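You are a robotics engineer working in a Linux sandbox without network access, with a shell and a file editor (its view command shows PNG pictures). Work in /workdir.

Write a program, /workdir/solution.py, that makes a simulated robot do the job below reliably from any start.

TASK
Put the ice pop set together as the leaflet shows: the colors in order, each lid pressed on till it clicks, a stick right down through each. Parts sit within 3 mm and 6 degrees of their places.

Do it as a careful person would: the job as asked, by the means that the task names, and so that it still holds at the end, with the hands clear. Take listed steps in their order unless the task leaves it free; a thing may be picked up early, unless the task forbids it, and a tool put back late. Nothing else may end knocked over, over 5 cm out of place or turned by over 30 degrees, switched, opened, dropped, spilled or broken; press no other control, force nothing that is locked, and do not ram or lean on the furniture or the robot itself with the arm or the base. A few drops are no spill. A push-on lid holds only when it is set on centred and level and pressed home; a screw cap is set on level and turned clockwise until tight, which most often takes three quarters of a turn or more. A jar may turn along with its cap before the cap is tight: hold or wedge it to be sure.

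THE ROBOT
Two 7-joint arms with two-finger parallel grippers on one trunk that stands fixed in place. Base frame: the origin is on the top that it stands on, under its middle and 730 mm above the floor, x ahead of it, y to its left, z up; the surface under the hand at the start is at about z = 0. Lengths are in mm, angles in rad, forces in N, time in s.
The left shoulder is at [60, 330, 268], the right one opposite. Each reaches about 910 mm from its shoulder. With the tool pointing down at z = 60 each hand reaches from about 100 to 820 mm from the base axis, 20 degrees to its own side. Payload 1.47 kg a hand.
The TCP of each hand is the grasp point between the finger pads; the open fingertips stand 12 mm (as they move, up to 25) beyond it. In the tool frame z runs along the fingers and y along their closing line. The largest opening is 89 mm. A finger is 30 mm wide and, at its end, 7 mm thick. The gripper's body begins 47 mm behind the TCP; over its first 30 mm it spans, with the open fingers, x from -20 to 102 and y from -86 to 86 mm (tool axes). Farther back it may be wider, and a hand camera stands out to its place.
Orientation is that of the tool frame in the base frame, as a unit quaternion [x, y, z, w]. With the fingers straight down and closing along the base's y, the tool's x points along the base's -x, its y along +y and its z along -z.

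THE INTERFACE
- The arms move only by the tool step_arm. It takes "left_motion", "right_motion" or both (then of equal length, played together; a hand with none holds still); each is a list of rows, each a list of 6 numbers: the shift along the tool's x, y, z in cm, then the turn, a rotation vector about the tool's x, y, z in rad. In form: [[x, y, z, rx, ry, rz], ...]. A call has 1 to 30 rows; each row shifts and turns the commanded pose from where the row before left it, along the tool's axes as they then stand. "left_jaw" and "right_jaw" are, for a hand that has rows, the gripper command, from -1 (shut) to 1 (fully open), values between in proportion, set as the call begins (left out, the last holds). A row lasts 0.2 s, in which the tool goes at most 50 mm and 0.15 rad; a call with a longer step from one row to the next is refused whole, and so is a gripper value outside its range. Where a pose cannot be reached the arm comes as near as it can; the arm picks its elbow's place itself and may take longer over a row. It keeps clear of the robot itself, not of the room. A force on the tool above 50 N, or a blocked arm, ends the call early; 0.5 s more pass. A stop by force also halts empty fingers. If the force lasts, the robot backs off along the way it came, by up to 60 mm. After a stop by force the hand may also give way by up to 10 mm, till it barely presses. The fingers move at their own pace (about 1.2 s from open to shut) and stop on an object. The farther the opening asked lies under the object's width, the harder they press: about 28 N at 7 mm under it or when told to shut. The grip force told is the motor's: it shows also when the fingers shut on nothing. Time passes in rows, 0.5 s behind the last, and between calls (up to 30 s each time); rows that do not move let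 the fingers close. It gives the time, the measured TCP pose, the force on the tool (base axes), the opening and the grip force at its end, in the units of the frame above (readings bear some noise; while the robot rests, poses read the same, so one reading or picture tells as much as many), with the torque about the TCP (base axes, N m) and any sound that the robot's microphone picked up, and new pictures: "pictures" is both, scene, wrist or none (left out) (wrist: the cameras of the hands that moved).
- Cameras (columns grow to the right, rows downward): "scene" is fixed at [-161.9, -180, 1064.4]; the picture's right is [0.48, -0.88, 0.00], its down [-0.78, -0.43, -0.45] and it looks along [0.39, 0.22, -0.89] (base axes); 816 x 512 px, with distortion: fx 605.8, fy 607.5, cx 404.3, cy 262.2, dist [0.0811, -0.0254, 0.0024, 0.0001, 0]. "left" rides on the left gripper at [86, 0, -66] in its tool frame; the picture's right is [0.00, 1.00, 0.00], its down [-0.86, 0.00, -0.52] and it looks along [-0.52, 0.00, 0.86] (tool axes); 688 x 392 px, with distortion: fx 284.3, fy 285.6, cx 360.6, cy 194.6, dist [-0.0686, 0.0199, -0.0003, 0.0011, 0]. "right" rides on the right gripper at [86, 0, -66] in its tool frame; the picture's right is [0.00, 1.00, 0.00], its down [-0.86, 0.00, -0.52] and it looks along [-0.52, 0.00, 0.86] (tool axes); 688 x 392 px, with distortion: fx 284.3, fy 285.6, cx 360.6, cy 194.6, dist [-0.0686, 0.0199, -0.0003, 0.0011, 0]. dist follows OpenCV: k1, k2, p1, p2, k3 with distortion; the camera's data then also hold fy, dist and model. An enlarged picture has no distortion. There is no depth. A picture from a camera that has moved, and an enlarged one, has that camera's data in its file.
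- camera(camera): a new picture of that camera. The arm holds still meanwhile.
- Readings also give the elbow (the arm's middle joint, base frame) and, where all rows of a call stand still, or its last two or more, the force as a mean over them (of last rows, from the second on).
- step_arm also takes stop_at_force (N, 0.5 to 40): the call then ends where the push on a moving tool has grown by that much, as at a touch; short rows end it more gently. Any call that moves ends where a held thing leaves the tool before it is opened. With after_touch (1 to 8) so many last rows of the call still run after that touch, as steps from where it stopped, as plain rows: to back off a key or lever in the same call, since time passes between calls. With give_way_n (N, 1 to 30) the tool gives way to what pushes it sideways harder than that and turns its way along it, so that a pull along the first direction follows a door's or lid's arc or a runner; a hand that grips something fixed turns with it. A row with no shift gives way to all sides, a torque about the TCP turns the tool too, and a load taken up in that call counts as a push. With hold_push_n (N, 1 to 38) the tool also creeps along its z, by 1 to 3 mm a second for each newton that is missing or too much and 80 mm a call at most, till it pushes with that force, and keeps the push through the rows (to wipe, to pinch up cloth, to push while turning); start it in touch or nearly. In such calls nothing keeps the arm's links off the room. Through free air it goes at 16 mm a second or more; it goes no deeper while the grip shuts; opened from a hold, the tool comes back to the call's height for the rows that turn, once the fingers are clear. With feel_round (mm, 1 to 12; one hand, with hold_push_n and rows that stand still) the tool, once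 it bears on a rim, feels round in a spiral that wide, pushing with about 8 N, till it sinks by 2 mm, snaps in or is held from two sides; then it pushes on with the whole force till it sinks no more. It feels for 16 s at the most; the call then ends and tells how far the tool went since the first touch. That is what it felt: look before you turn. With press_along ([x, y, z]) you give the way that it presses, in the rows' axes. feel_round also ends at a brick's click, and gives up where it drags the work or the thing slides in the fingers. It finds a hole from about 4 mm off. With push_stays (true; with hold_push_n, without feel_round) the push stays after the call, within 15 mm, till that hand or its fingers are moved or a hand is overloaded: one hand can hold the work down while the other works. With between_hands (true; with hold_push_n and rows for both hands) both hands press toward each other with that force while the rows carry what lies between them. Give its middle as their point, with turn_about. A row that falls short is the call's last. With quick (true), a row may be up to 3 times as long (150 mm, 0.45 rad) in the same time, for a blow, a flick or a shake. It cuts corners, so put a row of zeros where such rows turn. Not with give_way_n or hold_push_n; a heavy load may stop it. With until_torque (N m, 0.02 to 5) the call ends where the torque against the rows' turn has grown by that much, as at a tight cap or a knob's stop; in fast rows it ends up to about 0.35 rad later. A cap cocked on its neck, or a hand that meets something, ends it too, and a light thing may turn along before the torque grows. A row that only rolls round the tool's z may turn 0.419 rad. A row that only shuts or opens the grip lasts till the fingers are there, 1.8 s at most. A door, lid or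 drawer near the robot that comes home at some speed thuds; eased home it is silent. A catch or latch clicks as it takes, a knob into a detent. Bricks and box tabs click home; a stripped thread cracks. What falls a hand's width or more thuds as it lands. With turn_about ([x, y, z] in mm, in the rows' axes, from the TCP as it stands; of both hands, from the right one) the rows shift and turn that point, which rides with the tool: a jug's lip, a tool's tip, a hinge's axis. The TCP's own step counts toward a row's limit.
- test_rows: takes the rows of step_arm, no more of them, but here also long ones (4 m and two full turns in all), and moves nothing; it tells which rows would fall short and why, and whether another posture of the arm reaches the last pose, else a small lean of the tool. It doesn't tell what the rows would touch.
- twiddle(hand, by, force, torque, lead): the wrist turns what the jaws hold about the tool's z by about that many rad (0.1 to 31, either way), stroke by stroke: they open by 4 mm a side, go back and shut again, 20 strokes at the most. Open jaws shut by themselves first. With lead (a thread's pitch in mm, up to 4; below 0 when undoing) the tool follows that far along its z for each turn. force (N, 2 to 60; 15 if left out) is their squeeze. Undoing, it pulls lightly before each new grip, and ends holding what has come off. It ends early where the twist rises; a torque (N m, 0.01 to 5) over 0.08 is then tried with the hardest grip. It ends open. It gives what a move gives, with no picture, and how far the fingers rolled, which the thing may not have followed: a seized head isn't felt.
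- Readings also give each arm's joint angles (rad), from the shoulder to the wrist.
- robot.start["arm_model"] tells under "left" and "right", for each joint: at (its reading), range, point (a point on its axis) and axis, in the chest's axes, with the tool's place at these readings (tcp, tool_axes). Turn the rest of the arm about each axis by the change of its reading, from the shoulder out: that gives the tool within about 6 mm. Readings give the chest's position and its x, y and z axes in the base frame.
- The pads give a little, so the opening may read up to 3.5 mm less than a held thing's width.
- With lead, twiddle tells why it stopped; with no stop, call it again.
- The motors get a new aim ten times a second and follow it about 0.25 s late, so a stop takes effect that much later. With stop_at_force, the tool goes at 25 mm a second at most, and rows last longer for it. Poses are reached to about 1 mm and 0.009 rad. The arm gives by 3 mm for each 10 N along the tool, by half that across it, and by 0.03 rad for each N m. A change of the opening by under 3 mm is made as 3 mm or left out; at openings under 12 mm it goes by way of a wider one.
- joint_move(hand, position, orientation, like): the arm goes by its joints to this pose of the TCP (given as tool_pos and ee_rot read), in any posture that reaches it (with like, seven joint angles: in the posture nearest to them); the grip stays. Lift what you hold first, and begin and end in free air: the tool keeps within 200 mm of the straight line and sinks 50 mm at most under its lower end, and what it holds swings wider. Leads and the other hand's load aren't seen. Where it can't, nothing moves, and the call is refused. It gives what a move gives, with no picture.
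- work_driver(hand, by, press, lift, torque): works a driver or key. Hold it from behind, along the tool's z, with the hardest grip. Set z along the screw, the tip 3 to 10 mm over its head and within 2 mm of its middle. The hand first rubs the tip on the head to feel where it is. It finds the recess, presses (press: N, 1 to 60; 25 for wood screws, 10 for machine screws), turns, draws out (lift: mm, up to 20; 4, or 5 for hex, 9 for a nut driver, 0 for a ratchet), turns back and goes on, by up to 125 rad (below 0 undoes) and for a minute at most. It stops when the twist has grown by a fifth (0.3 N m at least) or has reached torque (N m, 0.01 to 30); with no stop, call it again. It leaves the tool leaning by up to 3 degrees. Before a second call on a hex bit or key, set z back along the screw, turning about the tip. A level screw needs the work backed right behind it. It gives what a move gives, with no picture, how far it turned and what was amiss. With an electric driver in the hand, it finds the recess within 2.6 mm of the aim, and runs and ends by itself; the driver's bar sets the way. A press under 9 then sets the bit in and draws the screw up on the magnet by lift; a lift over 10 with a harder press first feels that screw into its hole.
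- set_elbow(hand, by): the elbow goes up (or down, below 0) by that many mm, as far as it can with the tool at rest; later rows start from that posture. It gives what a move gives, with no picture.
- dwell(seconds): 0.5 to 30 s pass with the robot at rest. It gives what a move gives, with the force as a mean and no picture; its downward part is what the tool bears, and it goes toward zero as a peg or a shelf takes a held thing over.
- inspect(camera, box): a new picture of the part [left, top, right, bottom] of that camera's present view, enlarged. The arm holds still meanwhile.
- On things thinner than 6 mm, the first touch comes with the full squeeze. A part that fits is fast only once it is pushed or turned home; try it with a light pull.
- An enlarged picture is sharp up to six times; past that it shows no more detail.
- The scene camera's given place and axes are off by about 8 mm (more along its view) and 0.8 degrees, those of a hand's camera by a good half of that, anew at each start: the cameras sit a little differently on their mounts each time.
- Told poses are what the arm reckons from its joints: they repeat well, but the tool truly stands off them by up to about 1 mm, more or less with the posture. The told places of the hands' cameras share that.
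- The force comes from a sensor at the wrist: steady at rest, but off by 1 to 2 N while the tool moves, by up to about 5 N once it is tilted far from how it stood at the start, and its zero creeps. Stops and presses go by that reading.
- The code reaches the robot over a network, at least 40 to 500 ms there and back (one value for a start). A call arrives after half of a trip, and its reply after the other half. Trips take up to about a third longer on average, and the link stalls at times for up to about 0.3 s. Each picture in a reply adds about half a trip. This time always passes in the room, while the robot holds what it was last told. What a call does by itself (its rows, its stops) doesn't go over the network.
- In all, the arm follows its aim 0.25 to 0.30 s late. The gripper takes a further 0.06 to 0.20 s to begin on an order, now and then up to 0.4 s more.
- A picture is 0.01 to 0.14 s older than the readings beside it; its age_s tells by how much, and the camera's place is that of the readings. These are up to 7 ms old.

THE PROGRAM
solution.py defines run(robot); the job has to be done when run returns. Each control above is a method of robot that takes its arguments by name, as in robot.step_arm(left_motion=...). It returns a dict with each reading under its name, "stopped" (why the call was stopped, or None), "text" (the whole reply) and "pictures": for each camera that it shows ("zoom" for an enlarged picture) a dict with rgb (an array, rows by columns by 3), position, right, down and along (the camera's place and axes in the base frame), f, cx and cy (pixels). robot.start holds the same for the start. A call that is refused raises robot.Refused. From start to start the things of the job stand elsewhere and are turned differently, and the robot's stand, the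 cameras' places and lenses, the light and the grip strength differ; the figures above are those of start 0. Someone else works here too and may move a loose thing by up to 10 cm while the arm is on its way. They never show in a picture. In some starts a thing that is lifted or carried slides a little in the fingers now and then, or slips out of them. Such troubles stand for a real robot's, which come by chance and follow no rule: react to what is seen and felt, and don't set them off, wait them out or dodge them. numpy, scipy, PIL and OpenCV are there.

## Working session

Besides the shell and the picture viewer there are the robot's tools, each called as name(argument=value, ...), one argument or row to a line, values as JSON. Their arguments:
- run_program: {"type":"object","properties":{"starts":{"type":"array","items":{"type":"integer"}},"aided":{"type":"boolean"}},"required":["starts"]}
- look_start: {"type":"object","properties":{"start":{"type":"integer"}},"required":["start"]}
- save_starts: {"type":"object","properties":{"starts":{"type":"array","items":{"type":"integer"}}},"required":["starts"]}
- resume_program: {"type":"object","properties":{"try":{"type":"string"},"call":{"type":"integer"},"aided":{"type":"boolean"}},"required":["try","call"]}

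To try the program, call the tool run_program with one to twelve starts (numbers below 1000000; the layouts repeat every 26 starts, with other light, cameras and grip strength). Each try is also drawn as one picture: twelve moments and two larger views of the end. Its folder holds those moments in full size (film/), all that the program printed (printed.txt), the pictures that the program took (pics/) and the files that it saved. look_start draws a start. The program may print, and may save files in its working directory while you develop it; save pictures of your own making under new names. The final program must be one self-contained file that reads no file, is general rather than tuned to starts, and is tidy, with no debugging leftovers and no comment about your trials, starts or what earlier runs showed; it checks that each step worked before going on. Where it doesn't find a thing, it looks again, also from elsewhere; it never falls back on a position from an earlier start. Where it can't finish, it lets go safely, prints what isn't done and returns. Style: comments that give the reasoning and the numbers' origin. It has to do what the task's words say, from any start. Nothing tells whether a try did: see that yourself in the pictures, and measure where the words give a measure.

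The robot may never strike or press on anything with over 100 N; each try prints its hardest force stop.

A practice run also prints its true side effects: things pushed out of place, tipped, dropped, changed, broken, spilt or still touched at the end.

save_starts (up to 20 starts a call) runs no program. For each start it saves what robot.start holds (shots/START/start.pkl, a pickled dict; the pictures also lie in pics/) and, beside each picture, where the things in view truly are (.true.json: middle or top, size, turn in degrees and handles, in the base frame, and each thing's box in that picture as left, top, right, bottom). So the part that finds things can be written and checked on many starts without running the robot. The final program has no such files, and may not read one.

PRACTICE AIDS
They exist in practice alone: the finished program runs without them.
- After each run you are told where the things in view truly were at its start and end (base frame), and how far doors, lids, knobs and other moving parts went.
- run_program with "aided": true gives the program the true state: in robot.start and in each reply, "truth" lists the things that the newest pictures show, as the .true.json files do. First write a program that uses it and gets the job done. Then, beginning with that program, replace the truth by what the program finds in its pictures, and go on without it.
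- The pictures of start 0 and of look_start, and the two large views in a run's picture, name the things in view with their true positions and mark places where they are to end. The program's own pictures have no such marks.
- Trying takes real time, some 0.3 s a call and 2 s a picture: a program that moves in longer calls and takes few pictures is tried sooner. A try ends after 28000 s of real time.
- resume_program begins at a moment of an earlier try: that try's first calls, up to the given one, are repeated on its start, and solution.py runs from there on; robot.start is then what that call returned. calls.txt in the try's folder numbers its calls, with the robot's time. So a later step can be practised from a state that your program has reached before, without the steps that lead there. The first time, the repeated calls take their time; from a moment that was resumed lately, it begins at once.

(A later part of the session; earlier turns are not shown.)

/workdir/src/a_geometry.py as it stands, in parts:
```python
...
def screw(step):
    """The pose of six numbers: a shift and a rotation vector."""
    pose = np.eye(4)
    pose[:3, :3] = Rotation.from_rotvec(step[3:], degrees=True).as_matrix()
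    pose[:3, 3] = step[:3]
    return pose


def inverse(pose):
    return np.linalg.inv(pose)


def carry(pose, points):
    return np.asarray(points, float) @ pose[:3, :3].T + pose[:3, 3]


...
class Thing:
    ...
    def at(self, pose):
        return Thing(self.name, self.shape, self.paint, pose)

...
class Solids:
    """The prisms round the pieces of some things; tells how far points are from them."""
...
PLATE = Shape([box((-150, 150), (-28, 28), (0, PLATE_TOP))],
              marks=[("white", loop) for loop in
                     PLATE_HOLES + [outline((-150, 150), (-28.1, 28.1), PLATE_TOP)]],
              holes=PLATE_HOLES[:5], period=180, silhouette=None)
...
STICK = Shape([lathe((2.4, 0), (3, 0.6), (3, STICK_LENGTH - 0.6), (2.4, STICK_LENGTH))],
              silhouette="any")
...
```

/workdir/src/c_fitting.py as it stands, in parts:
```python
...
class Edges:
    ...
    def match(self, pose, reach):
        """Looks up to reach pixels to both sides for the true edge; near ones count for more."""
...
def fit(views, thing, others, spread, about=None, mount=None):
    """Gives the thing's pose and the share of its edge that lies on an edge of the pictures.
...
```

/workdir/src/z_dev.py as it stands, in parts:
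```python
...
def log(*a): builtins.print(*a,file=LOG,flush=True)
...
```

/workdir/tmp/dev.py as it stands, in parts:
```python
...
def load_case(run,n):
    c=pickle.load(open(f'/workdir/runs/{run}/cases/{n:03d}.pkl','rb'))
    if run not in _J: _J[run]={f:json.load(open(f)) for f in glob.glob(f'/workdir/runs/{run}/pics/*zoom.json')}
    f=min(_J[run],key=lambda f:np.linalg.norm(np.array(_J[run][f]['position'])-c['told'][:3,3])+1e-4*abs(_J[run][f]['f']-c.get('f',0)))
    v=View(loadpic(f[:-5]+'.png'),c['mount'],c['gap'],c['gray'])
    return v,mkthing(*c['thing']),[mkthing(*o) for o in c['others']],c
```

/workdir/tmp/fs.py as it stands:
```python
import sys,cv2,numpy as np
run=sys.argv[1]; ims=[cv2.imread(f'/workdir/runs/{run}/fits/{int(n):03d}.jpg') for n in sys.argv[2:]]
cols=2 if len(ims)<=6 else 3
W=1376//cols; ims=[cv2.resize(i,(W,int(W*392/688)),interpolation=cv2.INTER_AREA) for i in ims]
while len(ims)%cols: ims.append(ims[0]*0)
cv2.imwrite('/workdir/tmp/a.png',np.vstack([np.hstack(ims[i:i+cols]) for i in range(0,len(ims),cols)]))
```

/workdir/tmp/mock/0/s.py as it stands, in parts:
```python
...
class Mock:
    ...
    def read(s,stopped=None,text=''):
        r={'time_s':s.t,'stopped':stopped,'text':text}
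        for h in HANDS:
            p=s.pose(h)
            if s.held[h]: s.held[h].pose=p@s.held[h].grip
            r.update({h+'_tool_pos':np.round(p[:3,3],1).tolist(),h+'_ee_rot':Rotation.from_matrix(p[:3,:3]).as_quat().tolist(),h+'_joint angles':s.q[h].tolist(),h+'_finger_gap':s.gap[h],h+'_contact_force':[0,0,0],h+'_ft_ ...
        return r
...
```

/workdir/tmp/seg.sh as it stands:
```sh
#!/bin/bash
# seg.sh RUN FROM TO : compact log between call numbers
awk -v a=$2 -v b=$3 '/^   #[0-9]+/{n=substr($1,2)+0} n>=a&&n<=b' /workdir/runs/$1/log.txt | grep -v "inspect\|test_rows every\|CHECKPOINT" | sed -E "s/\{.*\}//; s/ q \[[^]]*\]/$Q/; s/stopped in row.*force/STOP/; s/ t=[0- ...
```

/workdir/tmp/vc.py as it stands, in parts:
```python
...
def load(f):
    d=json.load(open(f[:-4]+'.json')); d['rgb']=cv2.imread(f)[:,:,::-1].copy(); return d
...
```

```bash
cd /workdir && cat > tmp/slide.py <<'E'
import sys,glob,re,pickle,numpy as np
for d in sorted(sum((glob.glob('/workdir/runs/%s*'%a) for a in sys.argv[1:]),[])):
    try: L=[l for l in open(d+'/log.txt').read().split('\n')]
    except: continue
    out=[];n=0
    for i,l in enumerate(L):
        m=re.match(r'   #(\d+)',l)
        if m: n=int(m.group(1))
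        m=re.match(r'measure (.*) share (\S+) pose .* change (.*)',l)
        if m and not L[i-1].strip().startswith('fit pic'):
            k=int(L[i+1].split()[-1]); c=pickle.load(open(d+'/cases/%03d.pkl'%k,'rb')); ch=np.array(eval(m.group(3)))
            if c['held'] and (np.linalg.norm(ch[:3])>1.8 or abs(ch[3:]).max()>1.6): out.append('#%d<%d> %s %s %s'%(n,k,m.group(1),m.group(2),ch.tolist()))
    print(d.split('/')[-1],'; '.join(out).replace(', ',' ').replace('-0.0','0').replace('.0 ',' '))
E
python tmp/slide.py 026 027 028 029 030 033 | cut -c1-700; W=170 tmp/seg.sh 033_start17 228 362 | grep -v "step_ r\|joint r\|^vantage"
```

```text
026_start1 #633<111> stick 1.00 [-0.4 -0.1 -0.1 0 -2.1 0.1]; #662<116> stick 0.76 [-0.4 0.8 0 0 -1.7 -0.2]
026_start2 
026_start3 
026_start4 
027_start3 #541<86> stick 1.00 [0.2 1.8 0 0 0.4 -0.7]; #568<92> stick 0.91 [0 2 0 0 -1.1 -0.9]; #594<97> stick 0.83 [0.5 0.3 0.1 0 3.1 0]; #605<99> stick 1.00 [-0.4 0.1 -0.1 0 -3.5 -0.2]
027_start4 #175<22> red mold 0.92 [2 1.1 1.1 0 -3.4 -0.3]; #664<105> stick 1.00 [-0.3 -0.4 -0.1 0 -1.7 0.2]
027_start5 #502<80> green lid 0.72 [-0.4 2 0 0 -0.3 -0.2]; #699<120> stick 1.00 [-0.4 1.4 -0.1 0 -3.5 0.4]
027_start6 
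028_start4 #824<8> stick 0.99 [-0.6 0.2 0 0 -1.9 0.6]
029_start10 
029_start11 
029_start6 
029_start7 #169<17> rack plate 0.81 [-0.3 1.5 1.3 0.3 0.2 0.0]; #711<129> stick 1.00 [-0.3 -0.6 -0.1 0 -2.7 -0.1]
029_start8 
029_start9 
030_start10 
030_start11 
030_start13 
030_start14 
030_start6 #190<21> rack plate 0.89 [-0.2 -0.3 -0.4 0 -2.7 0.1]
030_start8 #747<123> stick 1.00 [-0.5 0.7 -0.1 0 -3.5 0.2]
033_start10 #618<112> stick 0.97 [-0.3 0.5 -0.1 0 -2.6 -0.1]
033_start11 #771<132> stick 1.00 [-0.3 0.2 0 0 -1.9 0.1]
033_start14 #105<9> orange mold 0.90 [-0.3 -1.8 -0.6 0 0 -0.2]; #684<123> stick 1.00 [-0.2 -0.3 0 0 -1.8 -0.2]
033_start15 #693<136> stick 1.00 [-0.3 0.4 -0.1 0 -2.3 0]
033_start16 #647<105> stick 0.72 [-0.2 0.4 -0.1 0 -2.1 -0.1]; #656<109> stick 0.96 [-0.3 0 -0.1 0 -2 0.1]; #699<117> stick 0.97 [-0.2 0.9 0 0 -2 0.4]
033_start17 

measure stand share 0.86 pose [313.8 -160.6 4 94.9 0 0] change [0.7 0 0 0.1 0 0] <32>
placed stand off seat [-0.7 0.1 0 -179.7 0 0] in tray [137.3 0.1 4 -179.7 0 0]
PLAN rack plate right tilt 0 width 56 cost 0.45  [464.8 -18.9 23.1 94.9 0 180] [303.4 -23.6 95.1 94.3 0 180]
#230 joint l [548.7 256.1 310.3] F [0 0 0.2] gap 22
#231 joint l [325.5 600.8 447.9] F [0 -0.4 0.1] gap 22
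#232 joint l [21.8 546.8 539.8] F [0.4 -0.5 0.1] gap 22
measure rack plate share 1.00 pose [464.6 -19.4 0 94.4 0 0] change [-0.4 0.3 0 -0.5 0 0] <33>
measure rack plate share 1.00 pose [464.3 -19.8 0 94.4 0 0] change [-0.4 0.3 0 0 0 0] <34>
measure rack plate share 0.93 pose [464.3 -20 99.9 94.2 -0.1 -0.1] change [0.1 -0.2 0 0.2 0.1 -0.1] <35>
TROUBLE the rack plate slipped out of the hand
#251 joint l [248.5 549.2 489] F [0.2 0.5 -0.3] gap 22
#252 joint l [407.7 302.6 433.5] F [0.1 0.4 -0.1] gap 22
#253 joint l [259 -16.5 374.9] F [0.4 -0.8 -0.3] gap 22
#254 step_ l [258.6 -16 375.7] F [0.6 -0.5 -0.3] gap 9.9
#256 camera left
#257 joint l [242.9 146.1 375.4] F [0 -0.8 0.6] gap 9.9
#259 camera left
#260 joint l [405.6 130.2 375.3] F [0.2 0 1] gap 9.9
#262 camera left
identify rack plate 0.70 0.62 [368.5 50.9 0 94.1 0 0]
PLAN rack plate right tilt 0 width 56 cost 9.96  [368.5 50.9 23.1 94.1 0 -180] [303.4 -23.6 95.1 94.3 0 180]
#264 joint l [331.5 499.4 462.5] F [0.5 -0.3 0.7] gap 9.9
#265 joint l [22 545.8 539.8] F [0.1 -0.2 0] gap 9.9
measure rack plate share 0.40 pose [368 47.7 0.2 93.5 0 0] change [-3.2 0.7 0.2 -0.6 0 0] <36>
measure rack plate share 0.43 pose [368.4 47.5 0.1 93.5 0 0] change [-3.4 0.3 0.1 -0.6 0 0] <37>
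measure rack plate share 0.36 pose [368.3 45.5 0.4 93.8 0 0] change [-2 0.2 0.4 0.3 0 0] <38>
TROUBLE the rack plate is not where it was
#281 joint l [247.8 549.1 489.3] F [0.3 0.5 0.4] gap 9.9
#282 joint l [407.3 302.9 433.4] F [0 0.2 0.1] gap 9.9
#283 joint l [258.9 -16.6 374.6] F [0.3 -1.2 -0.1] gap 9.9
#285 camera left
#286 joint l [243.2 146.1 375.1] F [0.2 -0.9 1.1] gap 9.9
#288 camera left
#289 joint l [405.4 130 375] F [0.4 0 1.1] gap 9.9
#291 camera left
identify rack plate 0.69 0.52 [368.8 51.1 0 94.1 0 0]
PLAN rack plate right tilt 0 width 56 cost 10.09  [368.8 51.1 23.1 94.1 0 -180] [303.4 -23.6 95.1 94.3 0 180]
#293 joint l [332.2 499.7 461.7] F [0.4 -0.7 1.1] gap 9.9
#294 joint l [21.4 546.2 539.8] F [0.1 0 0.9] gap 9.9
measure rack plate share 0.41 pose [368.2 48 0.2 93.5 0 0] change [-3.1 0.9 0.2 -0.6 0 0] <39>
measure rack plate share 0.33 pose [368.5 45.5 0.4 93.8 0 0] change [-2.5 -0.2 0.4 0.3 0 0] <40>
TROUBLE the rack plate is not where it was
#308 joint l [248 548.6 489.4] F [0 0.1 0.9] gap 9.9
#309 joint l [407.4 302.9 433.4] F [0.1 0 0] gap 9.9
#310 joint l [258 -16.4 374.9] F [0.1 -0.5 0.4] gap 9.9
#312 camera left
#313 joint l [242.9 146.2 374.9] F [0.6 -1.3 0.7] gap 9.9
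#315 camera left
#316 joint l [405.7 129.8 375] F [0.3 -0.1 0.7] gap 9.9
#318 camera left
identify rack plate 0.72 0.63 [368.7 51 0 94.1 0 0]
PLAN rack plate right tilt 0 width 56 cost 10.05  [368.7 51 23.1 94.1 0 -180] [303.4 -23.6 95.1 94.3 0 180]
#320 joint l [329.9 501.1 462.2] F [-0.4 -0.5 1] gap 9.9
#321 joint l [21.6 546.5 539.8] F [0.3 0.1 0.6] gap 9.9
measure rack plate share 0.40 pose [368.3 47.8 0.2 93.6 0 0] change [-3.2 0.7 0.2 -0.6 0 0] <41>
measure rack plate share 0.33 pose [368.4 45.5 0.4 93.8 0 0] change [-2.4 0 0.4 0.2 0 0] <42>
TROUBLE the rack plate is not where it was
#334 joint l [250.6 548.6 487.5] F [-0.1 0 0.1] gap 9.9
#335 joint l [408.7 302.8 433.3] F [-0.2 0.4 -0.3] gap 9.9
#336 joint l [259.7 -16.6 374.7] F [0.1 -0.6 -0.1] gap 9.9
#338 camera left
#339 joint l [244.8 146.2 374.6] F [0 -1.3 1] gap 9.9
#341 camera left
#342 joint l [406.6 130.5 374.4] F [-0.3 -0.4 1] gap 9.9
#344 camera left
identify rack plate 0.70 0.55 [368.6 51.2 0 94.1 0 0]
PLAN rack plate right tilt 0 width 56 cost 10.02  [368.6 51.2 23.1 94.1 0 -180] [303.4 -23.6 95.1 94.3 0 180]
#346 joint l [330.5 500.2 462.1] F [-0.2 -0.4 0.7] gap 9.9
#347 joint l [21.5 546.4 540.3] F [-0.3 -0.2 0.2] gap 9.9
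measure rack plate share 0.42 pose [368.2 47.9 0.2 93.5 0 0] change [-3.3 0.7 0.2 -0.6 0 0] <43>
measure rack plate share 0.44 pose [367.2 44.7 0.8 93.5 0 0] change [-3.1 1.2 0.8 0 0 0] <44>
measure rack plate share 0.26 pose [366.1 44.8 98.5 93.4 0 -0.6] change [0.6 -0.3 -0.7 -0.1 0.2 -0.1] <45>
measure rack plate share 0.37 pose [364.8 46.8 101.7 93.2 0.4 -0.4] change [2.7 -1.4 -3.9 0 -0.1 0.1] <46>
measure rack plate share 0.27 pose [365.5 49.8 104.4 92.6 -1.5 -0.3] change [5.4 -0.6 -6.6 0.6 1.8 0.2] <47>
TROUBLE the rack plate does not lie in the hand as it should
Traceback (most recent call last):
File "solution.py" line 2143 in move
self.pick(part plan)
~~~~~~~~~^^^^^^^^^^^^
File "solution.py" line 1992 in pick
self.measure_load(plan.arm plan.grip)
~~~~~~~~~~~~~~~~~^^^^^^^^^^^^^^^^^^^^^
File "solution.py" line 1894 in measure_load
raise Trouble(f"the  does not lie in the hand as it should")
<run_path>.Trouble: the rack plate does not lie in the hand as it should

During handling of the above exception another exception occurred:

Traceback (most recent call last):
File "solution.py" line 2321 in run
w.assemble(); w.withdraw()
~~~~~~~~~~^^
File "solution.py" line 2171 in assemble
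self.move(part plan)
~~~~~~~~~^^^^^^^^^^^^
File "solution.py" line 2152 in move
self.put_aside(arm)
~~~~~~~~~~~~~~^^^^^
File "solution.py" line 2090 in put_aside
raise Trouble(f"there is no place to set the  down")
<run_path>.Trouble: there is no place to set the rack plate down
```

```bash
cd /workdir && python tmp/fs.py 033_start17 35 36 37 44 45 46; W=170 tmp/seg.sh 033_start17 240 250;  W=170 tmp/seg.sh 033_start17 352 359
```

```text
measure rack plate share 1.00 pose [464.3 -19.8 0 94.4 0 0] change [-0.4 0.3 0 0 0 0] <34>
#241 step_ r [464.2 -19.7 23.3] F [0.1 0.9 -0.5] gap 72.6
#242 step_ r [464.1 -19.7 23.5] F [-0.3 0.9 -0.2] gap 55.9
#243 step_ r [464.4 -20 123.4] F [-0.1 0.8 -1.1] gap 55.9
measure rack plate share 0.93 pose [464.3 -20 99.9 94.2 -0.1 -0.1] change [0.1 -0.2 0 0.2 0.1 -0.1] <35>
vantage stand [70 -70 0] 0.71 32.07
#245 joint r [367.5 50.7 143.8] F [-0.3 0.6 -1.6] gap 55.9
TROUBLE the rack plate slipped out of the hand
#247 step_ r [368 51 143.6] F [0.2 0.8 0] gap 9.9
#248 step_ r [368 51 143.6] F [0.3 0.8 0] gap 9.9
#249 joint r [478.7 -363.5 288.8] F [-0.1 1.1 -0.3] gap 9.9
#250 joint r [209.7 -589.4 400.5] F [0 1 -0.2] gap 9.9


#352 joint r [368.5 48 131.6] F [-0.2 0.5 -0.3] gap 72.6
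#354 step_ r [367.6 48.1 37.8] F [-0.2 0.7 -0.4] gap 72.6
measure rack plate share 0.44 pose [367.2 44.7 0.8 93.5 0 0] change [-3.1 1.2 0.8 0 0 0] <44>
#356 step_ r [367 44.7 37.8] F [-0.2 0.5 -0.1] gap 72.6
#357 step_ r [367.5 44.7 22.9] F [0 0.7 -0.2] gap 72.6
#358 step_ r [366.3 45.1 25.4] F [-3.4 -1.3 6.6] gap 56.2
#359 step_ r [366.3 44.8 123.2] F [-0.6 0.5 -1.5] gap 56.2
```

View /workdir/tmp/a.png

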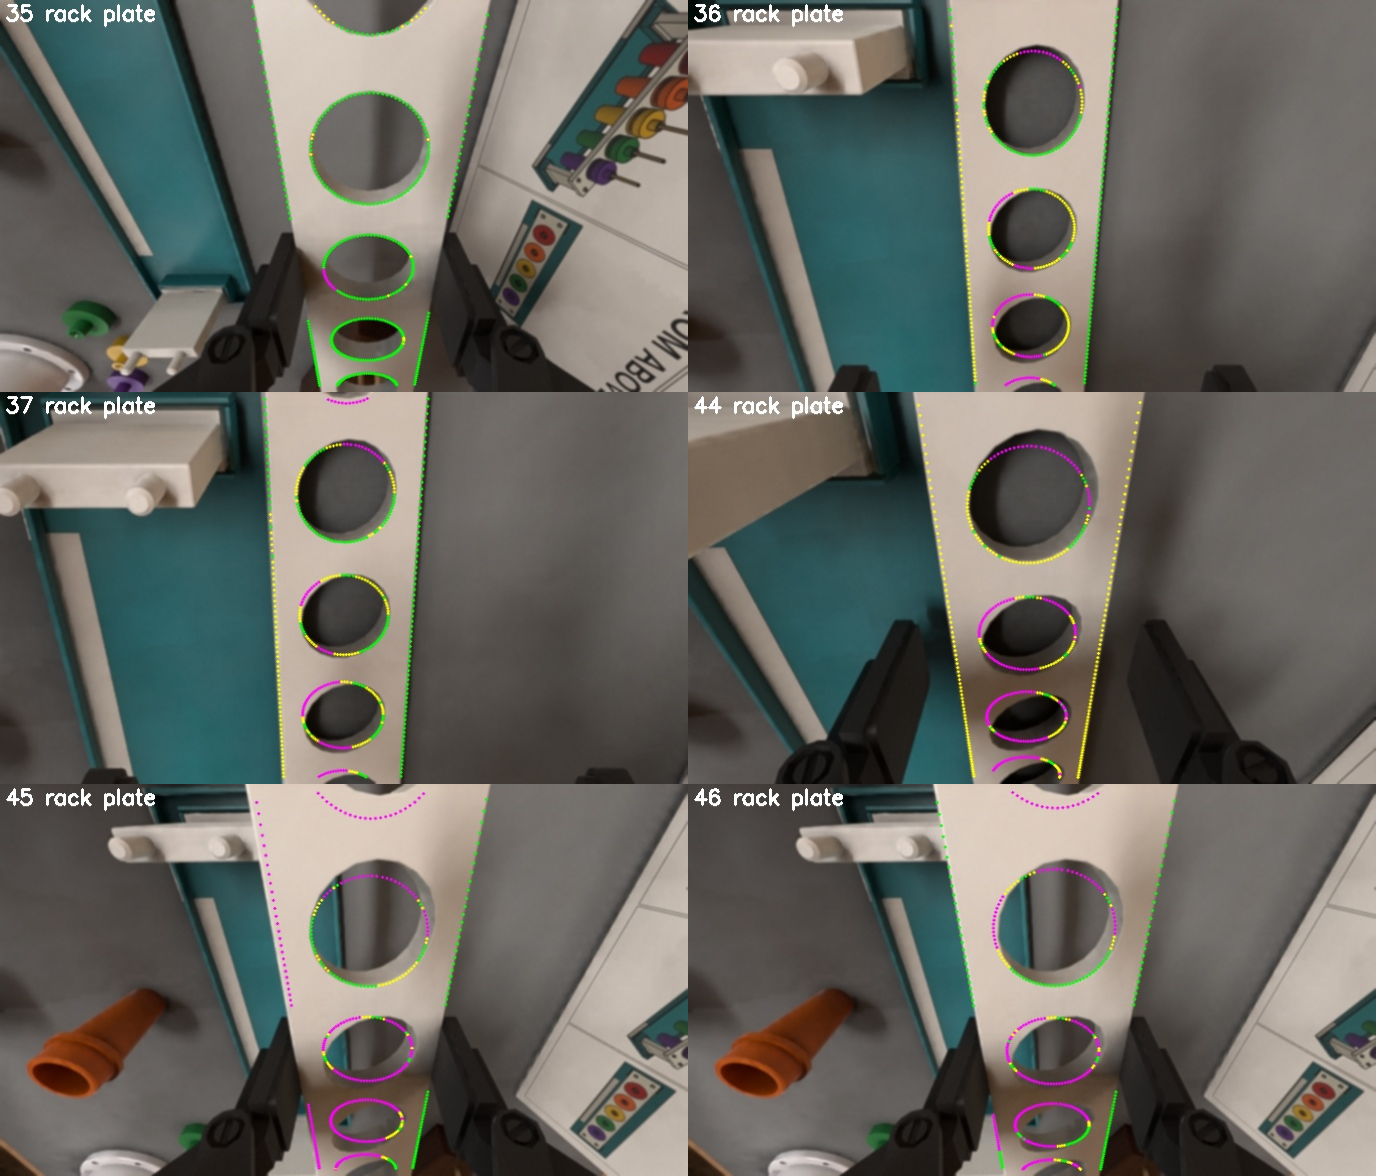

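```bash
cd /workdir && W=150 tmp/seg.sh 033_start10 606 640; echo ...; W=150 tmp/seg.sh 033_start10 640 800 | grep -v "^#" | cut -c1-130 | awk '/^touch/{printf " %s",$NF;next}{printf "\n%s",$0}'
```

```text
#606 step_ r [429.3 -508.2 140] F [-0.1 -0.4 0] gap 22.1
#607 step_ r [429.6 -508.2 140.2] F [0.6 0 0] gap 6
#608 step_ r [429.9 -507.8 239.7] F [-0.1 -0.1 -0.1] gap 6
measure stick share 1.00 pose [428.3 -505 104.6 98.5 -1.2 0.2] change [-0.2 0.6 0 0 -1.1 0.1] <110>
vantage orange lid [0 0 0] 0.85 34.53
#610 joint r [429.9 -508.1 300.2] F [0 -0.3 -0.5] gap 6
#611 joint r [451.6 -287.5 293] F [0 -0.4 -0.3] gap 6
#612 joint r [356.6 -96.9 284.6] F [-0.1 -0.2 0.2] gap 6
measure orange lid share 0.92 pose [355.6 -97 91 105.1 0 0] change [0.6 1.1 0 0 0 0] <111>
#615 joint r [356.2 -97 285.5] F [-0.2 -0.2 -0.3] gap 6
#617 step_ r [356.7 -96.5 267.8] F [-0.4 -0.3 -0.3] gap 6
measure stick share 0.97 pose [352.8 -92.9 132.8 120.3 -2.2 0.2] change [-0.3 0.5 -0.1 0 -2.6 -0.1] <112>
#619 step_ r [356.3 -96.7 254.9] F [-0.2 -0.1 -0.1] gap 6
#620 step_ r [356.5 -96.6 250.2] F [-0.5 0.3 0.5] gap 6  STOP on the tool changed by as much as
#621 step_ r [356.7 -96.9 250.1] F [-0.4 -0.3 0.6] gap 6  STOP on the tool changed by as much as
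touch stick off [0.18 -0.62 90.98]
#622 step_ r [357.2 -97.2 255.5] F [-0.2 -0.3 -0.4] gap 6
#623 step_ r [357.4 -97 250] F [-0.5 -0.5 0.3] gap 6  STOP on the tool changed by as much as
#624 step_ r [357.3 -96.8 250] F [-0.3 0 0.1] gap 6  STOP on the tool changed by as much as
touch stick off [0.78 -0.52 90.88]
#625 step_ r [355.3 -95 254.8] F [-0.2 -0.4 -0.2] gap 6
#626 step_ r [355.1 -95.5 249.6] F [-0.4 0 0.9] gap 6  STOP on the tool changed by as much as
#627 step_ r [355.4 -95.7 249.4] F [-0.7 -0.1 0.9] gap 6  STOP on the tool changed by as much as
touch stick off [-1.12 0.58 90.28]
#628 step_ r [358.2 -95.9 255.1] F [-0.4 -0.2 -0.2] gap 6
#629 step_ r [358.7 -95.5 249.5] F [-0.9 0.1 0.7] gap 6  STOP on the tool changed by as much as
#630 step_ r [358.9 -95.8 249.1] F [-0.4 0 0] gap 6  STOP on the tool changed by as much as
touch stick off [2.38 0.48 89.98]
#631 step_ r [355 -97.8 255.2] F [-0.4 -0.2 -0.2] gap 6
#632 step_ r [355 -97.8 255.3] F [-0.4 -0.1 -0.2] gap 6
#633 step_ r [356.1 -97.8 237.1] F [-0.7 -0.3 0.5] gap 6  STOP on the tool changed by as much as
#634 step_ r [355.8 -97.3 236.9] F [-0.1 0.1 0.4] gap 6  STOP on the tool changed by as much as
touch stick off [-0.72 -1.02 77.78]
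#635 step_ r [355.7 -97.6 255.4] F [-0.1 -0.1 -0.2] gap 6
#636 step_ r [357.5 -95.1 254.6] F [-0.3 -0.4 -0.3] gap 6
#637 step_ r [357.4 -95.5 236.7] F [-0.2 -0.1 0.6] gap 6  STOP on the tool changed by as much as
#638 step_ r [357.6 -95.1 236.4] F [-0.5 -0.3 0.1] gap 6  STOP on the tool changed by as much as
touch stick off [1.08 1.18 77.28]
#639 step_ r [357.1 -95 255.2] F [-0.2 -0.2 -0.2] gap 6
#640 step_ r [355.4 -96 254.9] F [-0.2 -0.1 -0.5] gap 6

...

 77.18] 77.08] 77.08] 76.28] 53.78] 51.98] 51.68] 50.68] 48.98] 47.68] -5.12] -5.82] -8.62]
TROUBLE in place the stick does not go into its place
vantage orange lid [0 0 0] 0.85 34.82
measure orange lid share 0.72 pose [354.5 -95.4 91 105.1 0 0] change [1.8 0.6 0 0 0 0] <113>
measure stick share 0.64 pose [355.4 -95.1 132.8 120.5 0.1 -0.6] change [0 -0.3 0 0 0 0.5] <114>
measure stick share 0.82 pose [339.6 -67.6 137.4 120.6 -14.6 -0.7] change [-1.3 -0.6 -0.8 -0.1 -14.6 0.6] <115> -8.75] -7.95] -9.25] -8.15] -7.85] -8.05] -8.85] -7.85] -7.85] -8.15] -7.55] -8.45] -8.85] -8.35] -8.45] -8.05] -7.85] -8.45] -8.75]
TROUBLE in place the stick does not go into its place
vantage orange lid [0 0 0] 0.85 18.56
measure orange lid share 0.72 pose [354.4 -95.4 91 105.1 0 0] change [0.1 0.2 0 0 0 0] <116>
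measure stick share 0.00 pose [354.2 -95.1 132.5 120.4 -0.1 -0.1] change [0 0 0 0 0 0] <117>
measure stick share 0.00 pose [354.2 -95.1 132.5 120.4 -0.1 -0.1] change [0 0 0 0 0 0] <118>
measure stick share 0.00 pose [354.2 -95.1 132.5 120.4 -0.1 -0.1] change [0 0 0 0 0 0] <119>
TROUBLE the stick does not lie in the hand as it should
PLAN stick left tilt 0 width 6 cost 0.23  [230.7 -119.1 110.9 -60.1 -0.3 -179.8] [354.4 -95.4 158.7 -59.9 0 -180]
vantage stick [0 0 0] 0.85 37.56
measure stick share 0.12 pose [232.7 -119.3 -23.7 -0.1 -1.4 0.6] change [-1.4 -1.6 0 0 -1.1 0.7] <120>
vantage stick [35 0 50] 0.76 40.00
measure stick share 0.09 pose [227.9 -116.9 -23.8 -0.1 0 0.6] change [-2.9 0.9 0 0 0.3 0.7] <121>
vantage stick [0 -70 0] 0.75 27.35
measure stick share 0.08 pose [228.1 -118.2 -23.8 -0.1 0.5 0.1] change [-1.3 0.6 0 0 0.9 0.3] <122>
TROUBLE the stick is not where it was
```

```bash
cd /workdir && W=120 tmp/seg.sh 033_start10 652 668;  W=120 tmp/seg.sh 033_start10 684 697; W=120 tmp/seg.sh 033_start10 772 782; python tmp/fs.py 033_start10 110 111 112 113 115 116
```

```text
#652 step_ r [354.7 -93.7 254.9] F [-0.1 0.1 -0.5] gap 6
#653 step_ r [358 -97.1 254.7] F [-0.3 0 0.1] gap 6
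#654 step_ r [359 -97.7 255.7] F [-0.4 0 -0.3] gap 6
#655 step_ r [360 -97.7 235.7] F [-0.4 0 0.5] gap 6  STOP on the tool changed by as much as
#656 step_ r [359.9 -97.8 235.4] F [-0.4 0 0.5] gap 6  STOP on the tool changed by as much as
touch stick off [3.38 -1.52 76.28]
#657 step_ r [359.5 -97.8 255] F [-0.4 -0.2 -0.3] gap 6
#658 step_ r [356.9 -98.8 255.8] F [-0.5 0 -0.3] gap 6
#659 step_ r [357.1 -98.5 234.8] F [0 -0.3 -0.1] gap 6  STOP on the tool changed by as much as
#660 step_ r [356.2 -98.3 213] F [-0.7 0.2 1.3] gap 6  STOP on the tool changed by as much as
#661 step_ r [356.5 -98.1 212.9] F [-0.6 -0.2 0.4] gap 6  STOP on the tool changed by as much as
touch stick off [02 -1.82 53.78]
#662 step_ r [356.2 -98.4 254.5] F [-0.2 0 -0.1] gap 6
#663 step_ r [356.6 -94.2 255.1] F [-0.4 -0.4 -0.2] gap 6
#664 step_ r [356.4 -93.1 211.3] F [-0.7 -0.1 0.7] gap 6  STOP on the tool changed by as much as
#665 step_ r [356.6 -93.3 211.1] F [-0.6 -0.2 0.7] gap 6  STOP on the tool changed by as much as
touch stick off [0.08 2.98 51.98]
#666 step_ r [356.1 -92.7 254.9] F [-0.2 -0.2 -0.4] gap 6
#667 step_ r [355.1 -95 254.5] F [-0.4 -0.1 -0.1] gap 6
#668 step_ r [354.1 -95.6 256.2] F [-0.2 -0.3 -0.3] gap 6


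#684 step_ r [359.3 -98.9 255.8] F [-0.1 0.2 -0.3] gap 6
#685 step_ r [357.9 -100.5 254.9] F [-0.3 0 -0.2] gap 6
#686 step_ r [357 -100.2 255.6] F [-0.2 0 -0.3] gap 6
#687 step_ r [357.6 -99.7 226.1] F [-0.1 -0.1 -0.2] gap 6  STOP on the tool changed by as much as
#688 step_ r [356.9 -99.8 202.9] F [-0.1 -0.2 -0.3] gap 6  STOP on the tool changed by as much as
#689 step_ r [356.7 -100.2 200.5] F [-0.3 0 -0.5] gap 6  STOP on the tool changed by as much as
#690 step_ r [359.5 -99.5 154] F [2.7 1.2 2.1] gap 6
touch stick off [2.98 -3.22 -5.12]
#691 step_ r [358.6 -99.3 253.3] F [-0.4 0.1 -0.1] gap 6
#692 step_ r [355.7 -91.9 255] F [0.1 -0.1 0.1] gap 6
#693 step_ r [356.6 -92.7 153.3] F [2.3 0.9 1.8] gap 6
touch stick off [0.08 3.58 -5.82]
#694 step_ r [356.6 -92.3 253.5] F [-0.2 0 -0.2] gap 6
#695 step_ r [353.2 -94.4 255.4] F [0 0 -0.4] gap 6
#696 step_ r [353.8 -93.2 255.4] F [-0.3 -0.2 -0.4] gap 6
#697 step_ r [354.5 -93.6 150.5] F [1.9 0.9 1.8] gap 6
touch stick off [-2.02 2.68 -8.62]
TROUBLE in place the stick does not go into its place


measure stick share 0.00 pose [354.2 -95.1 132.5 120.4 -0.1 -0.1] change [0 0 0 0 0 0] <117>
measure stick share 0.00 pose [354.2 -95.1 132.5 120.4 -0.1 -0.1] change [0 0 0 0 0 0] <118>
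measure stick share 0.00 pose [354.2 -95.1 132.5 120.4 -0.1 -0.1] change [0 0 0 0 0 0] <119>
TROUBLE the stick does not lie in the hand as it should
#773 step_ r [353.7 -92.3 294.1] F [-0.8 0 -0.3] gap 6
#774 REFUSED joint_move  it found no way there; nothing moved
#776 joint r [301.9 -66.9 277.5] F [-0.1 -0.2 -0.2] gap 6
#777 joint r [232.4 -120.7 234.2] F [0.1 -1.1 1.1] gap 6
#778 step_ r [233.2 -119.8 110.5] F [0.1 -1.4 1] gap 6
#779 step_ r [233.2 -119.7 110.4] F [0.1 -1.3 0.9] gap 26
#780 step_ r [233.6 -119.9 174.6] F [0.3 -1.2 0.8] gap 26
#781 step_ r [233.5 -119.9 174.5] F [0.3 -1.2 0.6] gap 26
#782 step_ r [233.5 -119.9 174.5] F [0.2 -1.3 0.7] gap 26
PLAN stick left tilt 0 width 6 cost 0.23  [230.7 -119.1 110.9 -60.1 -0.3 -179.8] [354.4 -95.4 158.7 -59.9 0 -180]
```

View /workdir/tmp/a.png

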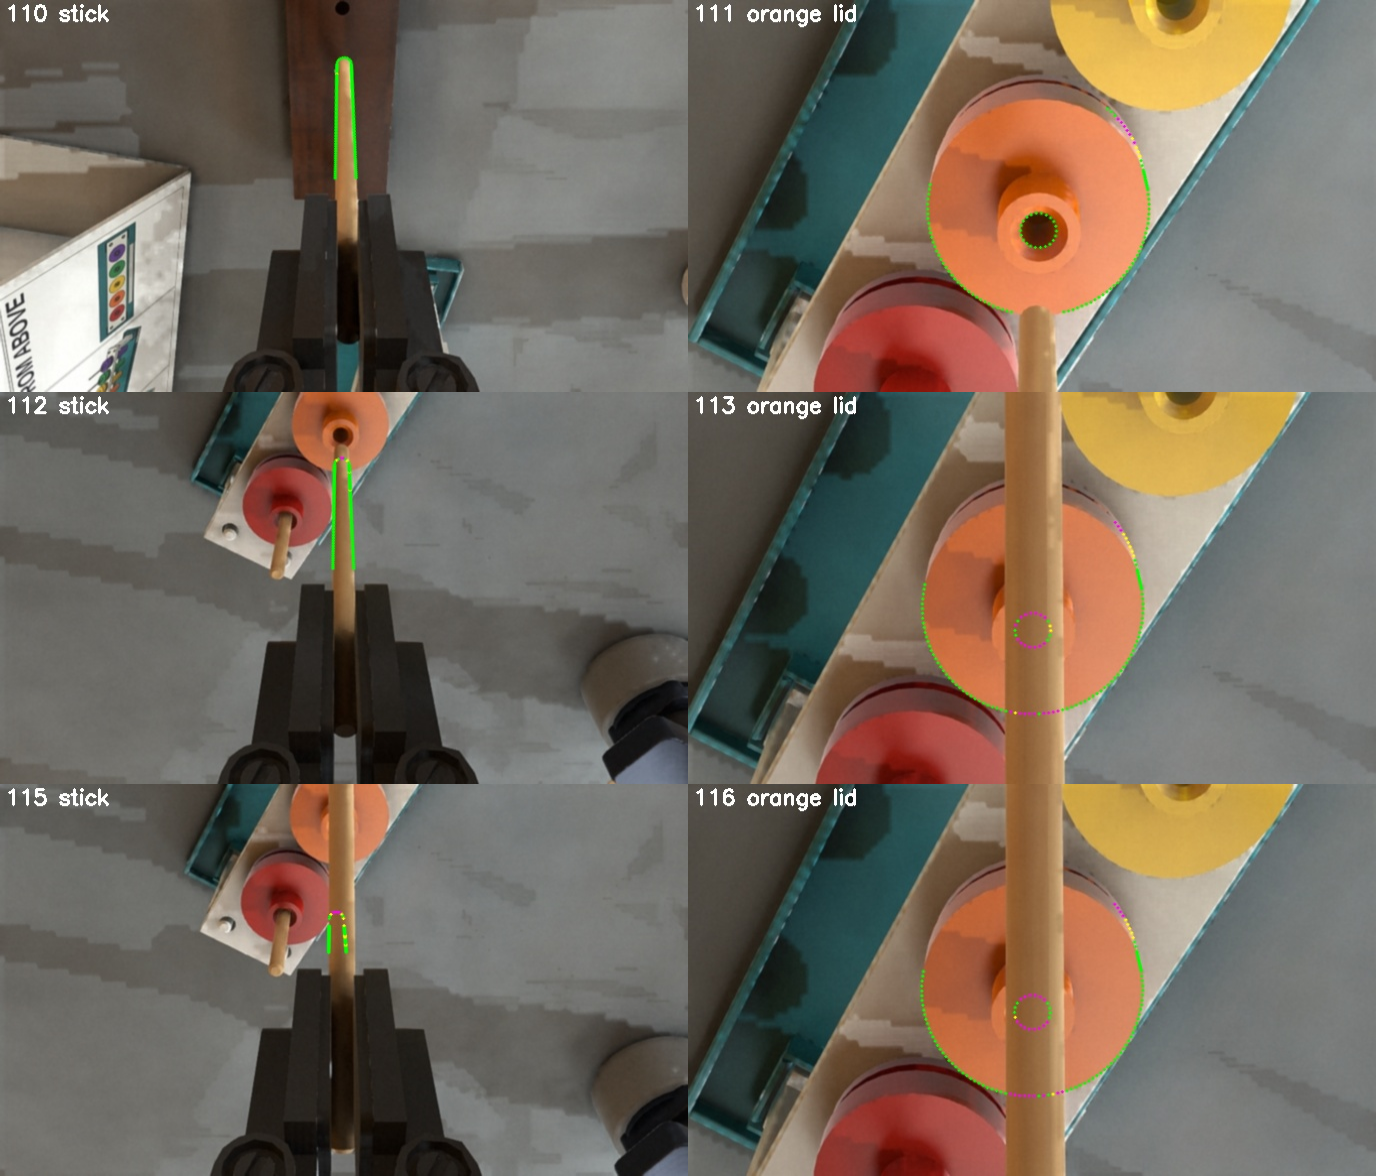

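```bash
cd /workdir && W=130 tmp/seg.sh 033_start11 498 526 | grep -v "^#5[12]. step.*gap 1[56].[0-9]$\|joint";  W=130 tmp/seg.sh 033_start11 578 606 | grep -v "^#"; cat > tmp/probes.py <<'E'
import sys,glob,re,collections
C=collections.defaultdict(list)
for d in sorted(sum((glob.glob('/workdir/runs/%s*'%a) for a in sys.argv[1:]),[])):
    try: L=open(d+'/log.txt').read().split('\n')
    except: continue
    k=0
    for l in L:
        if l.startswith('PLAN'): k=0; relay='relay' in l
        if l.startswith('touch'): k+=1
        if l.startswith('placed') and not relay: C[l.split(' off')[0].split()[-1]].append(k)
for n,v in C.items(): print(n,sorted(collections.Counter(v).items()))
E
python tmp/probes.py 026 027 029 030 033
```

```text
measure yellow lid share 0.93 pose [407.8 -178.2 0.1 165.1 0 0] change [0.5 -0.6 0.1 0 0 0] <80>
#499 step_ l [408.1 -178.6 37.2] F [-0.1 -0.7 -0.1] gap 31.9
#500 step_ l [408.1 -178.6 37.4] F [-0.4 -0.7 0.6] gap 14.8
#501 step_ l [407.5 -178.1 137.1] F [-0.1 -0.6 -0.5] gap 14.8
measure yellow lid share 0.94 pose [407 -178.2 99.9 165.1 -0.1 0.1] change [0.3 0.4 -0.2 0 -0.1 -0.1] <81>
vantage yellow mold [-50 0 0] 0.78 19.11
measure yellow mold share 0.94 pose [238.7 -44.5 20.3 24.4 0 0] change [0.7 1.9 0.3 0 0 0] <82>
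#508 step_ l [239.1 -43.2 154.5] F [-0.3 -0.8 0] gap 14.8
#509 step_ l [239.5 -45.2 155.4] F [0.1 -0.6 -0.1] gap 14.8
measure yellow lid share 0.93 pose [239.3 -45.1 118.3 144.4 -0.2 0.2] change [0 -0.4 -0.2 0 -0.1 0.1] <83>
#511 step_ l [238.1 -44.5 141.5] F [-0.2 -0.6 0] gap 14.8
#512 step_ l [238.5 -45 135.2] F [-0.1 -0.6 0.1] gap 14.8  STOP on the tool changed by as much as w
#513 step_ l [238.7 -45.7 135.4] F [-0.2 -0.5 0.2] gap 14.8  STOP on the tool changed by as much as w
touch yellow lid off [05 -1.01 7.34]
TROUBLE in place the yellow lid does not go into its place
#514 step_ l [238.7 -45.2 171.8] F [0.1 -0.7 0] gap 14.8
vantage yellow mold [-50 0 0] 0.78 19.28
measure yellow mold share 0.93 pose [238.8 -45.2 20.3 24.4 0 0] change [-0.2 -0.7 0.3 0 0 0] <84>
#520 step_ l [238.5 -45.9 154.8] F [0.1 -0.6 0.1] gap 14.8
measure yellow lid share 0.90 pose [238.5 -45.7 117.8 144.4 -0.1 -0.3] change [0.1 0 -0.1 0 -0.3 0] <85>
#522 step_ l [239.2 -45.2 142.4] F [0 -0.6 -0.2] gap 14.8
#523 step_ l [239.4 -45.8 135.1] F [0 -0.3 -0.1] gap 14.8  STOP on the tool changed by as much as w
#524 step_ l [238.7 -45.1 129.7] F [-0.2 -0.6 0.9] gap 14.8  STOP on the tool changed by as much as w
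#525 step_ l [239.1 -45.6 129.7] F [-0.4 -0.3 1.1] gap 14.8  STOP on the tool changed by as much as w
touch yellow lid off [0.28 -0.4 1.72]
#526 step_ l [239.3 -45.6 129.6] F [-0.4 0.1 4.5] gap 14.8


measure green lid share 0.96 pose [409.8 -180.5 0.1 -135.2 0 0] change [-0.4 -0.5 0.1 0 0 0] <93>
measure green lid share 0.77 pose [410.2 -180.4 100.3 -135.2 -0.1 0.1] change [-0.4 0.1 -0.3 0 0.1 0] <94>
measure green lid share 0.82 pose [410 -181.1 101.2 -135.2 -0.1 0.1] change [0.3 0.1 -1.2 0 0.2 0] <95>
measure green lid share 0.82 pose [410 -181.1 101.3 -135.2 0 0] change [0.4 0.1 -1.3 0 0 0] <96>
vantage green mold [-50 0 0] 0.78 18.91
measure green mold share 0.93 pose [231.8 4.9 20 -66 0 0] change [0.9 1.5 0 0 0 0] <97>
measure green lid share 0.68 pose [231.4 5.2 118.1 -110.8 -0.2 0.1] change [0.1 0.1 -0.1 0 0.1 -0.1] <98>
measure green lid share 0.64 pose [231.1 5.4 116 -110.8 0.4 -0.1] change [0.1 0.4 1.9 0 -0.5 0] <99>
measure green lid share 0.63 pose [231 5.7 115.7 -110.8 0.4 -0.1] change [-0.2 0.4 2.3 0 -0.6 0] <100>
touch green lid off [0.6 -0.88 6.38]
TROUBLE in place the green lid does not go into its place
vantage green mold [-50 0 0] 0.78 19.03
measure green mold share 0.91 pose [232 4.2 20 -66 0 0] change [0.7 -0.1 0 0 0 0] <101>
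measure green lid share 0.77 pose [232 4.3 118.4 -111 0.4 0.2] change [-0.3 0.1 -0.2 0 -0.6 0] <102>
measure green lid share 0.54 pose [231.7 4.6 115.7 -111 -0.1 0.5] change [-0.8 0.4 2.5 0 0 0] <103>
measure green lid share 0.57 pose [231.7 5 115.2 -111 -0.2 0.6] change [-1.3 0.4 3 0 0.1 0] <104>

stand [(1, 37)]
plate [(1, 14), (2, 1)]
mold [(1, 75)]
lid [(1, 69), (2, 4), (3, 2)]
stick [(1, 70), (2, 3), (3, 1)]
```

```bash
cd /workdir && cp -r src tmp/src_033 && cat > tmp/b_held.py <<'E'
# in-hand measurement benchmark: how far the part's foot ends from the reference, with made-up slides
exec(open('tmp/dev.py').read())
import re
if os.environ.get('PATCH'): exec(open(os.environ['PATCH']).read())
def cases(run):
    L=open(f'runs/{run}/log.txt').read().split('\n'); k=0
    for i,l in enumerate(L):
        if l.startswith('PLAN'): k=0; bad=False
        if l.startswith(('touch','TROUBLE')): bad=True
        if l.startswith('measure') and not L[i-1].strip().startswith('fit pic'):
            n=int(L[i+1].split()[-1]); c=pickle.load(open(f'runs/{run}/cases/{n:03d}.pkl','rb'))
            if c['held']:
                k+=1
                if k==2 and not bad: yield n
def old_logic(view,part,others,about):
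    turn = 0.7 * bool(part.shape.period); swing = {PLATE: 0.6, STICK: 1.5}.get(part.shape, 1.0)
    best,needed=None,.4
    for spread in [(0.8, 0.5, 0.5, 0.4, swing, turn), (3, 0.5, 3, 0.4, 5 * swing, turn),(6, 0.5, 6, 0.4, 12 * swing, turn)]:
        if needed<1:
            pose,share=fit([view],part,others,spread,about)
            if share>needed: best,needed=pose,share+float(os.environ.get('GAIN',.18))
    return best,needed
logic=globals().get('logic',old_logic)
SL=[(0,0,0,0,0,0),(3,0,0,0,0,0),(0,0,3,0,0,0),(0,0,0,0,4,0),(0,0,-2,0,-3,0)]
R=[]
for run in sys.argv[2:]:
    for n in cases(run):
        v,t,o,c=load_case(run,n); ab=c['about']; others=Solids(o); r=[]
        for s in SL:
            p,sh=logic(v,t.at(ab@screw(np.array(s,float))@inverse(ab)@t.pose),others,ab)
            foot=np.array([0,0,0.]) if t.pose[2,2]>0 else np.array([0,0,t.shape.high[2]])
            r.append(np.nan if p is None else np.linalg.norm((carry(p,foot)-carry(t.pose,foot))[:2]))
        R.append((run,n,t.name.split()[-1],r))
pickle.dump(R,open(sys.argv[1],'wb'))
E
cat > tmp/b_held.sh <<'E'
#!/bin/bash
cd /workdir; export OMP_NUM_THREADS=1 OPENBLAS_NUM_THREADS=1
python tmp/b_held.py tmp/h1.pkl 027_start3 027_start4 029_start7 030_start6 033_start10 033_start11 & python tmp/b_held.py tmp/h2.pkl 026_start1 030_start8 030_start13 033_start14 033_start15 033_start16 033_start17; wait
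python - <<'P'
import pickle,numpy as np
R=pickle.load(open('tmp/h1.pkl','rb'))+pickle.load(open('tmp/h2.pkl','rb'))
for nm in ('stand','plate','mold','lid','stick'):
    e=np.array([r[3] for r in R if r[2]==nm]); print('%-6s%3d'%(nm,len(e)),' | '.join('%.1f %.1f >1.5:%2d x%d'%(np.nanmedian(c),np.nanmax(c),(c>1.5).sum(),np.isnan(c).sum()) for c in e.T))
print([(r[0][2:],r[1],r[2],round(r[3][0],1)) for r in R if not r[3][0]<1.5])
P
E
chmod +x tmp/b_held.sh; time tmp/b_held.sh 2>&1 | sed 's/np.float64//g'
```

```text
stand  29 0.7 1.6 >1.5: 1 x0 | 0.8 1.6 >1.5: 1 x0 | 1.4 2.6 >1.5:13 x0 | 1.2 5.2 >1.5: 8 x0 | 0.7 1.6 >1.5: 1 x0
plate  12 0.3 0.5 >1.5: 0 x0 | 0.3 0.5 >1.5: 0 x0 | 0.4 0.6 >1.5: 0 x0 | 0.3 0.5 >1.5: 0 x0 | 0.3 0.5 >1.5: 0 x0
mold   64 0.7 2.2 >1.5: 7 x0 | 0.6 2.4 >1.5: 9 x0 | 1.6 3.9 >1.5:35 x0 | 0.8 2.8 >1.5:10 x0 | 0.8 3.2 >1.5:14 x0
lid    75 0.4 1.7 >1.5: 1 x0 | 0.7 1.9 >1.5: 2 x0 | 0.8 2.5 >1.5:15 x0 | 0.9 2.2 >1.5: 3 x0 | 0.6 1.8 >1.5: 1 x0
stick  60 0.5 7.0 >1.5:10 x0 | 0.5 7.3 >1.5: 8 x0 | 1.3 7.0 >1.5:25 x0 | 0.9 9.1 >1.5:23 x0 | 0.8 10.3 >1.5:18 x0
[('7_start3', 38, 'mold', (1.5)), ('7_start3', 86, 'stick', (3.4)), ('7_start3', 92, 'stick', (4.5)), ('7_start3', 97, 'stick', (7.0)), ('7_start3', 104, 'stick', (1.9)), ('7_start4', 46, 'mold', (1.6)), ('7_start4', 52, 'mold', (1.6)), ('3_start10', 107, 'stick', (3.2)), ('3_start10', 112, 'stick', (5.9)), ('3_start10', 132, 'stick', (3.3)), ('6_start1', 33, 'mold', (1.8)), ('6_start1', 119, 'stick', (2.0)), ('3_start14', 5, 'stand', (1.6)), ('3_start14', 33, 'mold', (2.2)), ('3_start15', 32, 'mold', (1.6)), ('3_start15', 87, 'lid', (1.7)), ('3_start16', 57, 'mold', (1.8)), ('3_start16', 109, 'stick', (4.6)), ('3_start16', 114, 'stick', (2.6))]
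real	0m44.226s
user	1m20.525s
sys	0m1.035s
```

```bash
cd /workdir && for s in "027_start3 86" "027_start3 92" "027_start3 97" "033_start16 109" "033_start10 107" "033_start10 132"; do set -- $s; awk -v k=$2 '/^measure stick/{l=$0} /fit picture/{if($3>=k-5 && $3<=k+2 && l!=""){print $3, l}; l=""} /^touch/{if(c>=k && c<=k+2)print} /fit picture/{c=$3}' runs/$1/log.txt | sed 's/measure stick share//; s/pose.*change//; s/-0\.0/0/g; s/, / /g' | head -8 | tr '\n' ';'; echo; done; python - <<'E'
import cv2,numpy as np
S=[('027_start3',84,86),('027_start3',95,97),('033_start16',105,109),('033_start10',105,107)]
ims=[cv2.imread(f'runs/{r}/fits/{n:03d}.jpg')[:260,215:475] for r,*ns in S for n in ns]
ims=[cv2.resize(i,(344,344),interpolation=cv2.INTER_CUBIC) for i in ims]
cv2.imwrite('tmp/a.png',np.vstack([np.hstack(ims[:4]),np.hstack(ims[4:])]))
E
```

```text
82  0.98  [1.0 -5.2 0.0 0 -0.9 1.6];83  0.74  [-0.1 -1.6 0 0 -1.1 0.7];84  0.81  [1.0 -1.1 -0.3 0 -2.1 0.3];86  1.00  [0.2 1.8 0.0 0 0.4 -0.7];touch stick off [0.9 -1.12 -0.46];87  0.94  [1.2 -0.7 0.0 0.0 0.1 0.2];88  0.94  [-1.3 -3.3 0.0 0 -0.8 1.7];
87  0.94  [1.2 -0.7 0.0 0.0 0.1 0.2];88  0.94  [-1.3 -3.3 0.0 0 -0.8 1.7];89  0.64  [-0.2 -1.6 0 0 -1.2 0.8];90  0.65  [-0.2 -1.5 -0.5 0 -1.9 0.9];92  0.91  [0 2.0 0 0.0 -1.1 -0.9];touch stick off [0.26 0.5 01];93  0.93  [3.7 -0.5 0.0 0 0 0.1];94  0.99  [3.1 -1.2 0.0 0.0 0.1 0.4];
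92  0.91  [0 2.0 0 0.0 -1.1 -0.9];93  0.93  [3.7 -0.5 0.0 0 0 0.1];94  0.99  [3.1 -1.2 0.0 0.0 0.1 0.4];95  0.98  [-0.1 0.0 0 0.0 -1.1 -0.1];97  0.83  [0.5 0.3 0.1 0 3.1 0];touch stick off [-0.68 0.4 91.03];99  1.00  [-0.4 0.1 -0.1 0.0 -3.5 -0.2];touch stick off [05 0.22 05];
104  0.89  [-3.7 1.0 0 0 -1.0 1.5];105  0.72  [-0.2 0.4 -0.1 0.0 -2.1 -0.1];106  0.78  [0.4 0.3 -0.6 0 -2.5 0.1];107  0.81  [1.6 0.3 -2.2 0 -2.7 0.1];109  0.96  [-0.3 0.0 -0.1 0 -2.0 0.1];touch stick off [1.76 0.1 0.13];110  1.00  [5.1 -0.4 0.0 0.0 0.2 0.3];111  0.97  [2.1 4.2 0 0.0 0.1 0.0];
104  0.95  [-1.6 -0.9 0.0 0 -1.2 1.3];105  1.00  [-0.1 0.9 0 0 -0.4 0.0];107  0.97  [-0.1 0.4 0 0.0 -1.4 -0.1];touch stick off [1.01 -0.91 -0.23];108  1.00  [0.5 -0.3 0.0 0.0 0.2 0.2];109  0.93  [-0.9 3.9 0 0.0 0.1 0.1];
127  0.91  [-0.1 0.1 0 0.0 -0.5 -0.3];128  0.99  [-1.2 1.6 0 0 0 0.2];129  0.97  [1.2 4.9 0 0 0.0 -0.1];130  1.00  [0 0.6 0 0 -0.3 0.0];132  0.95  [-0.2 0.3 0 0 -1.5 0.1];touch stick off [0.59 0.11 -0.26];133  0.98  [0.1 -0.3 0 0.0 0.1 0.3];134  0.97  [1.4 5.1 0 0 0.1 -0.1];
```

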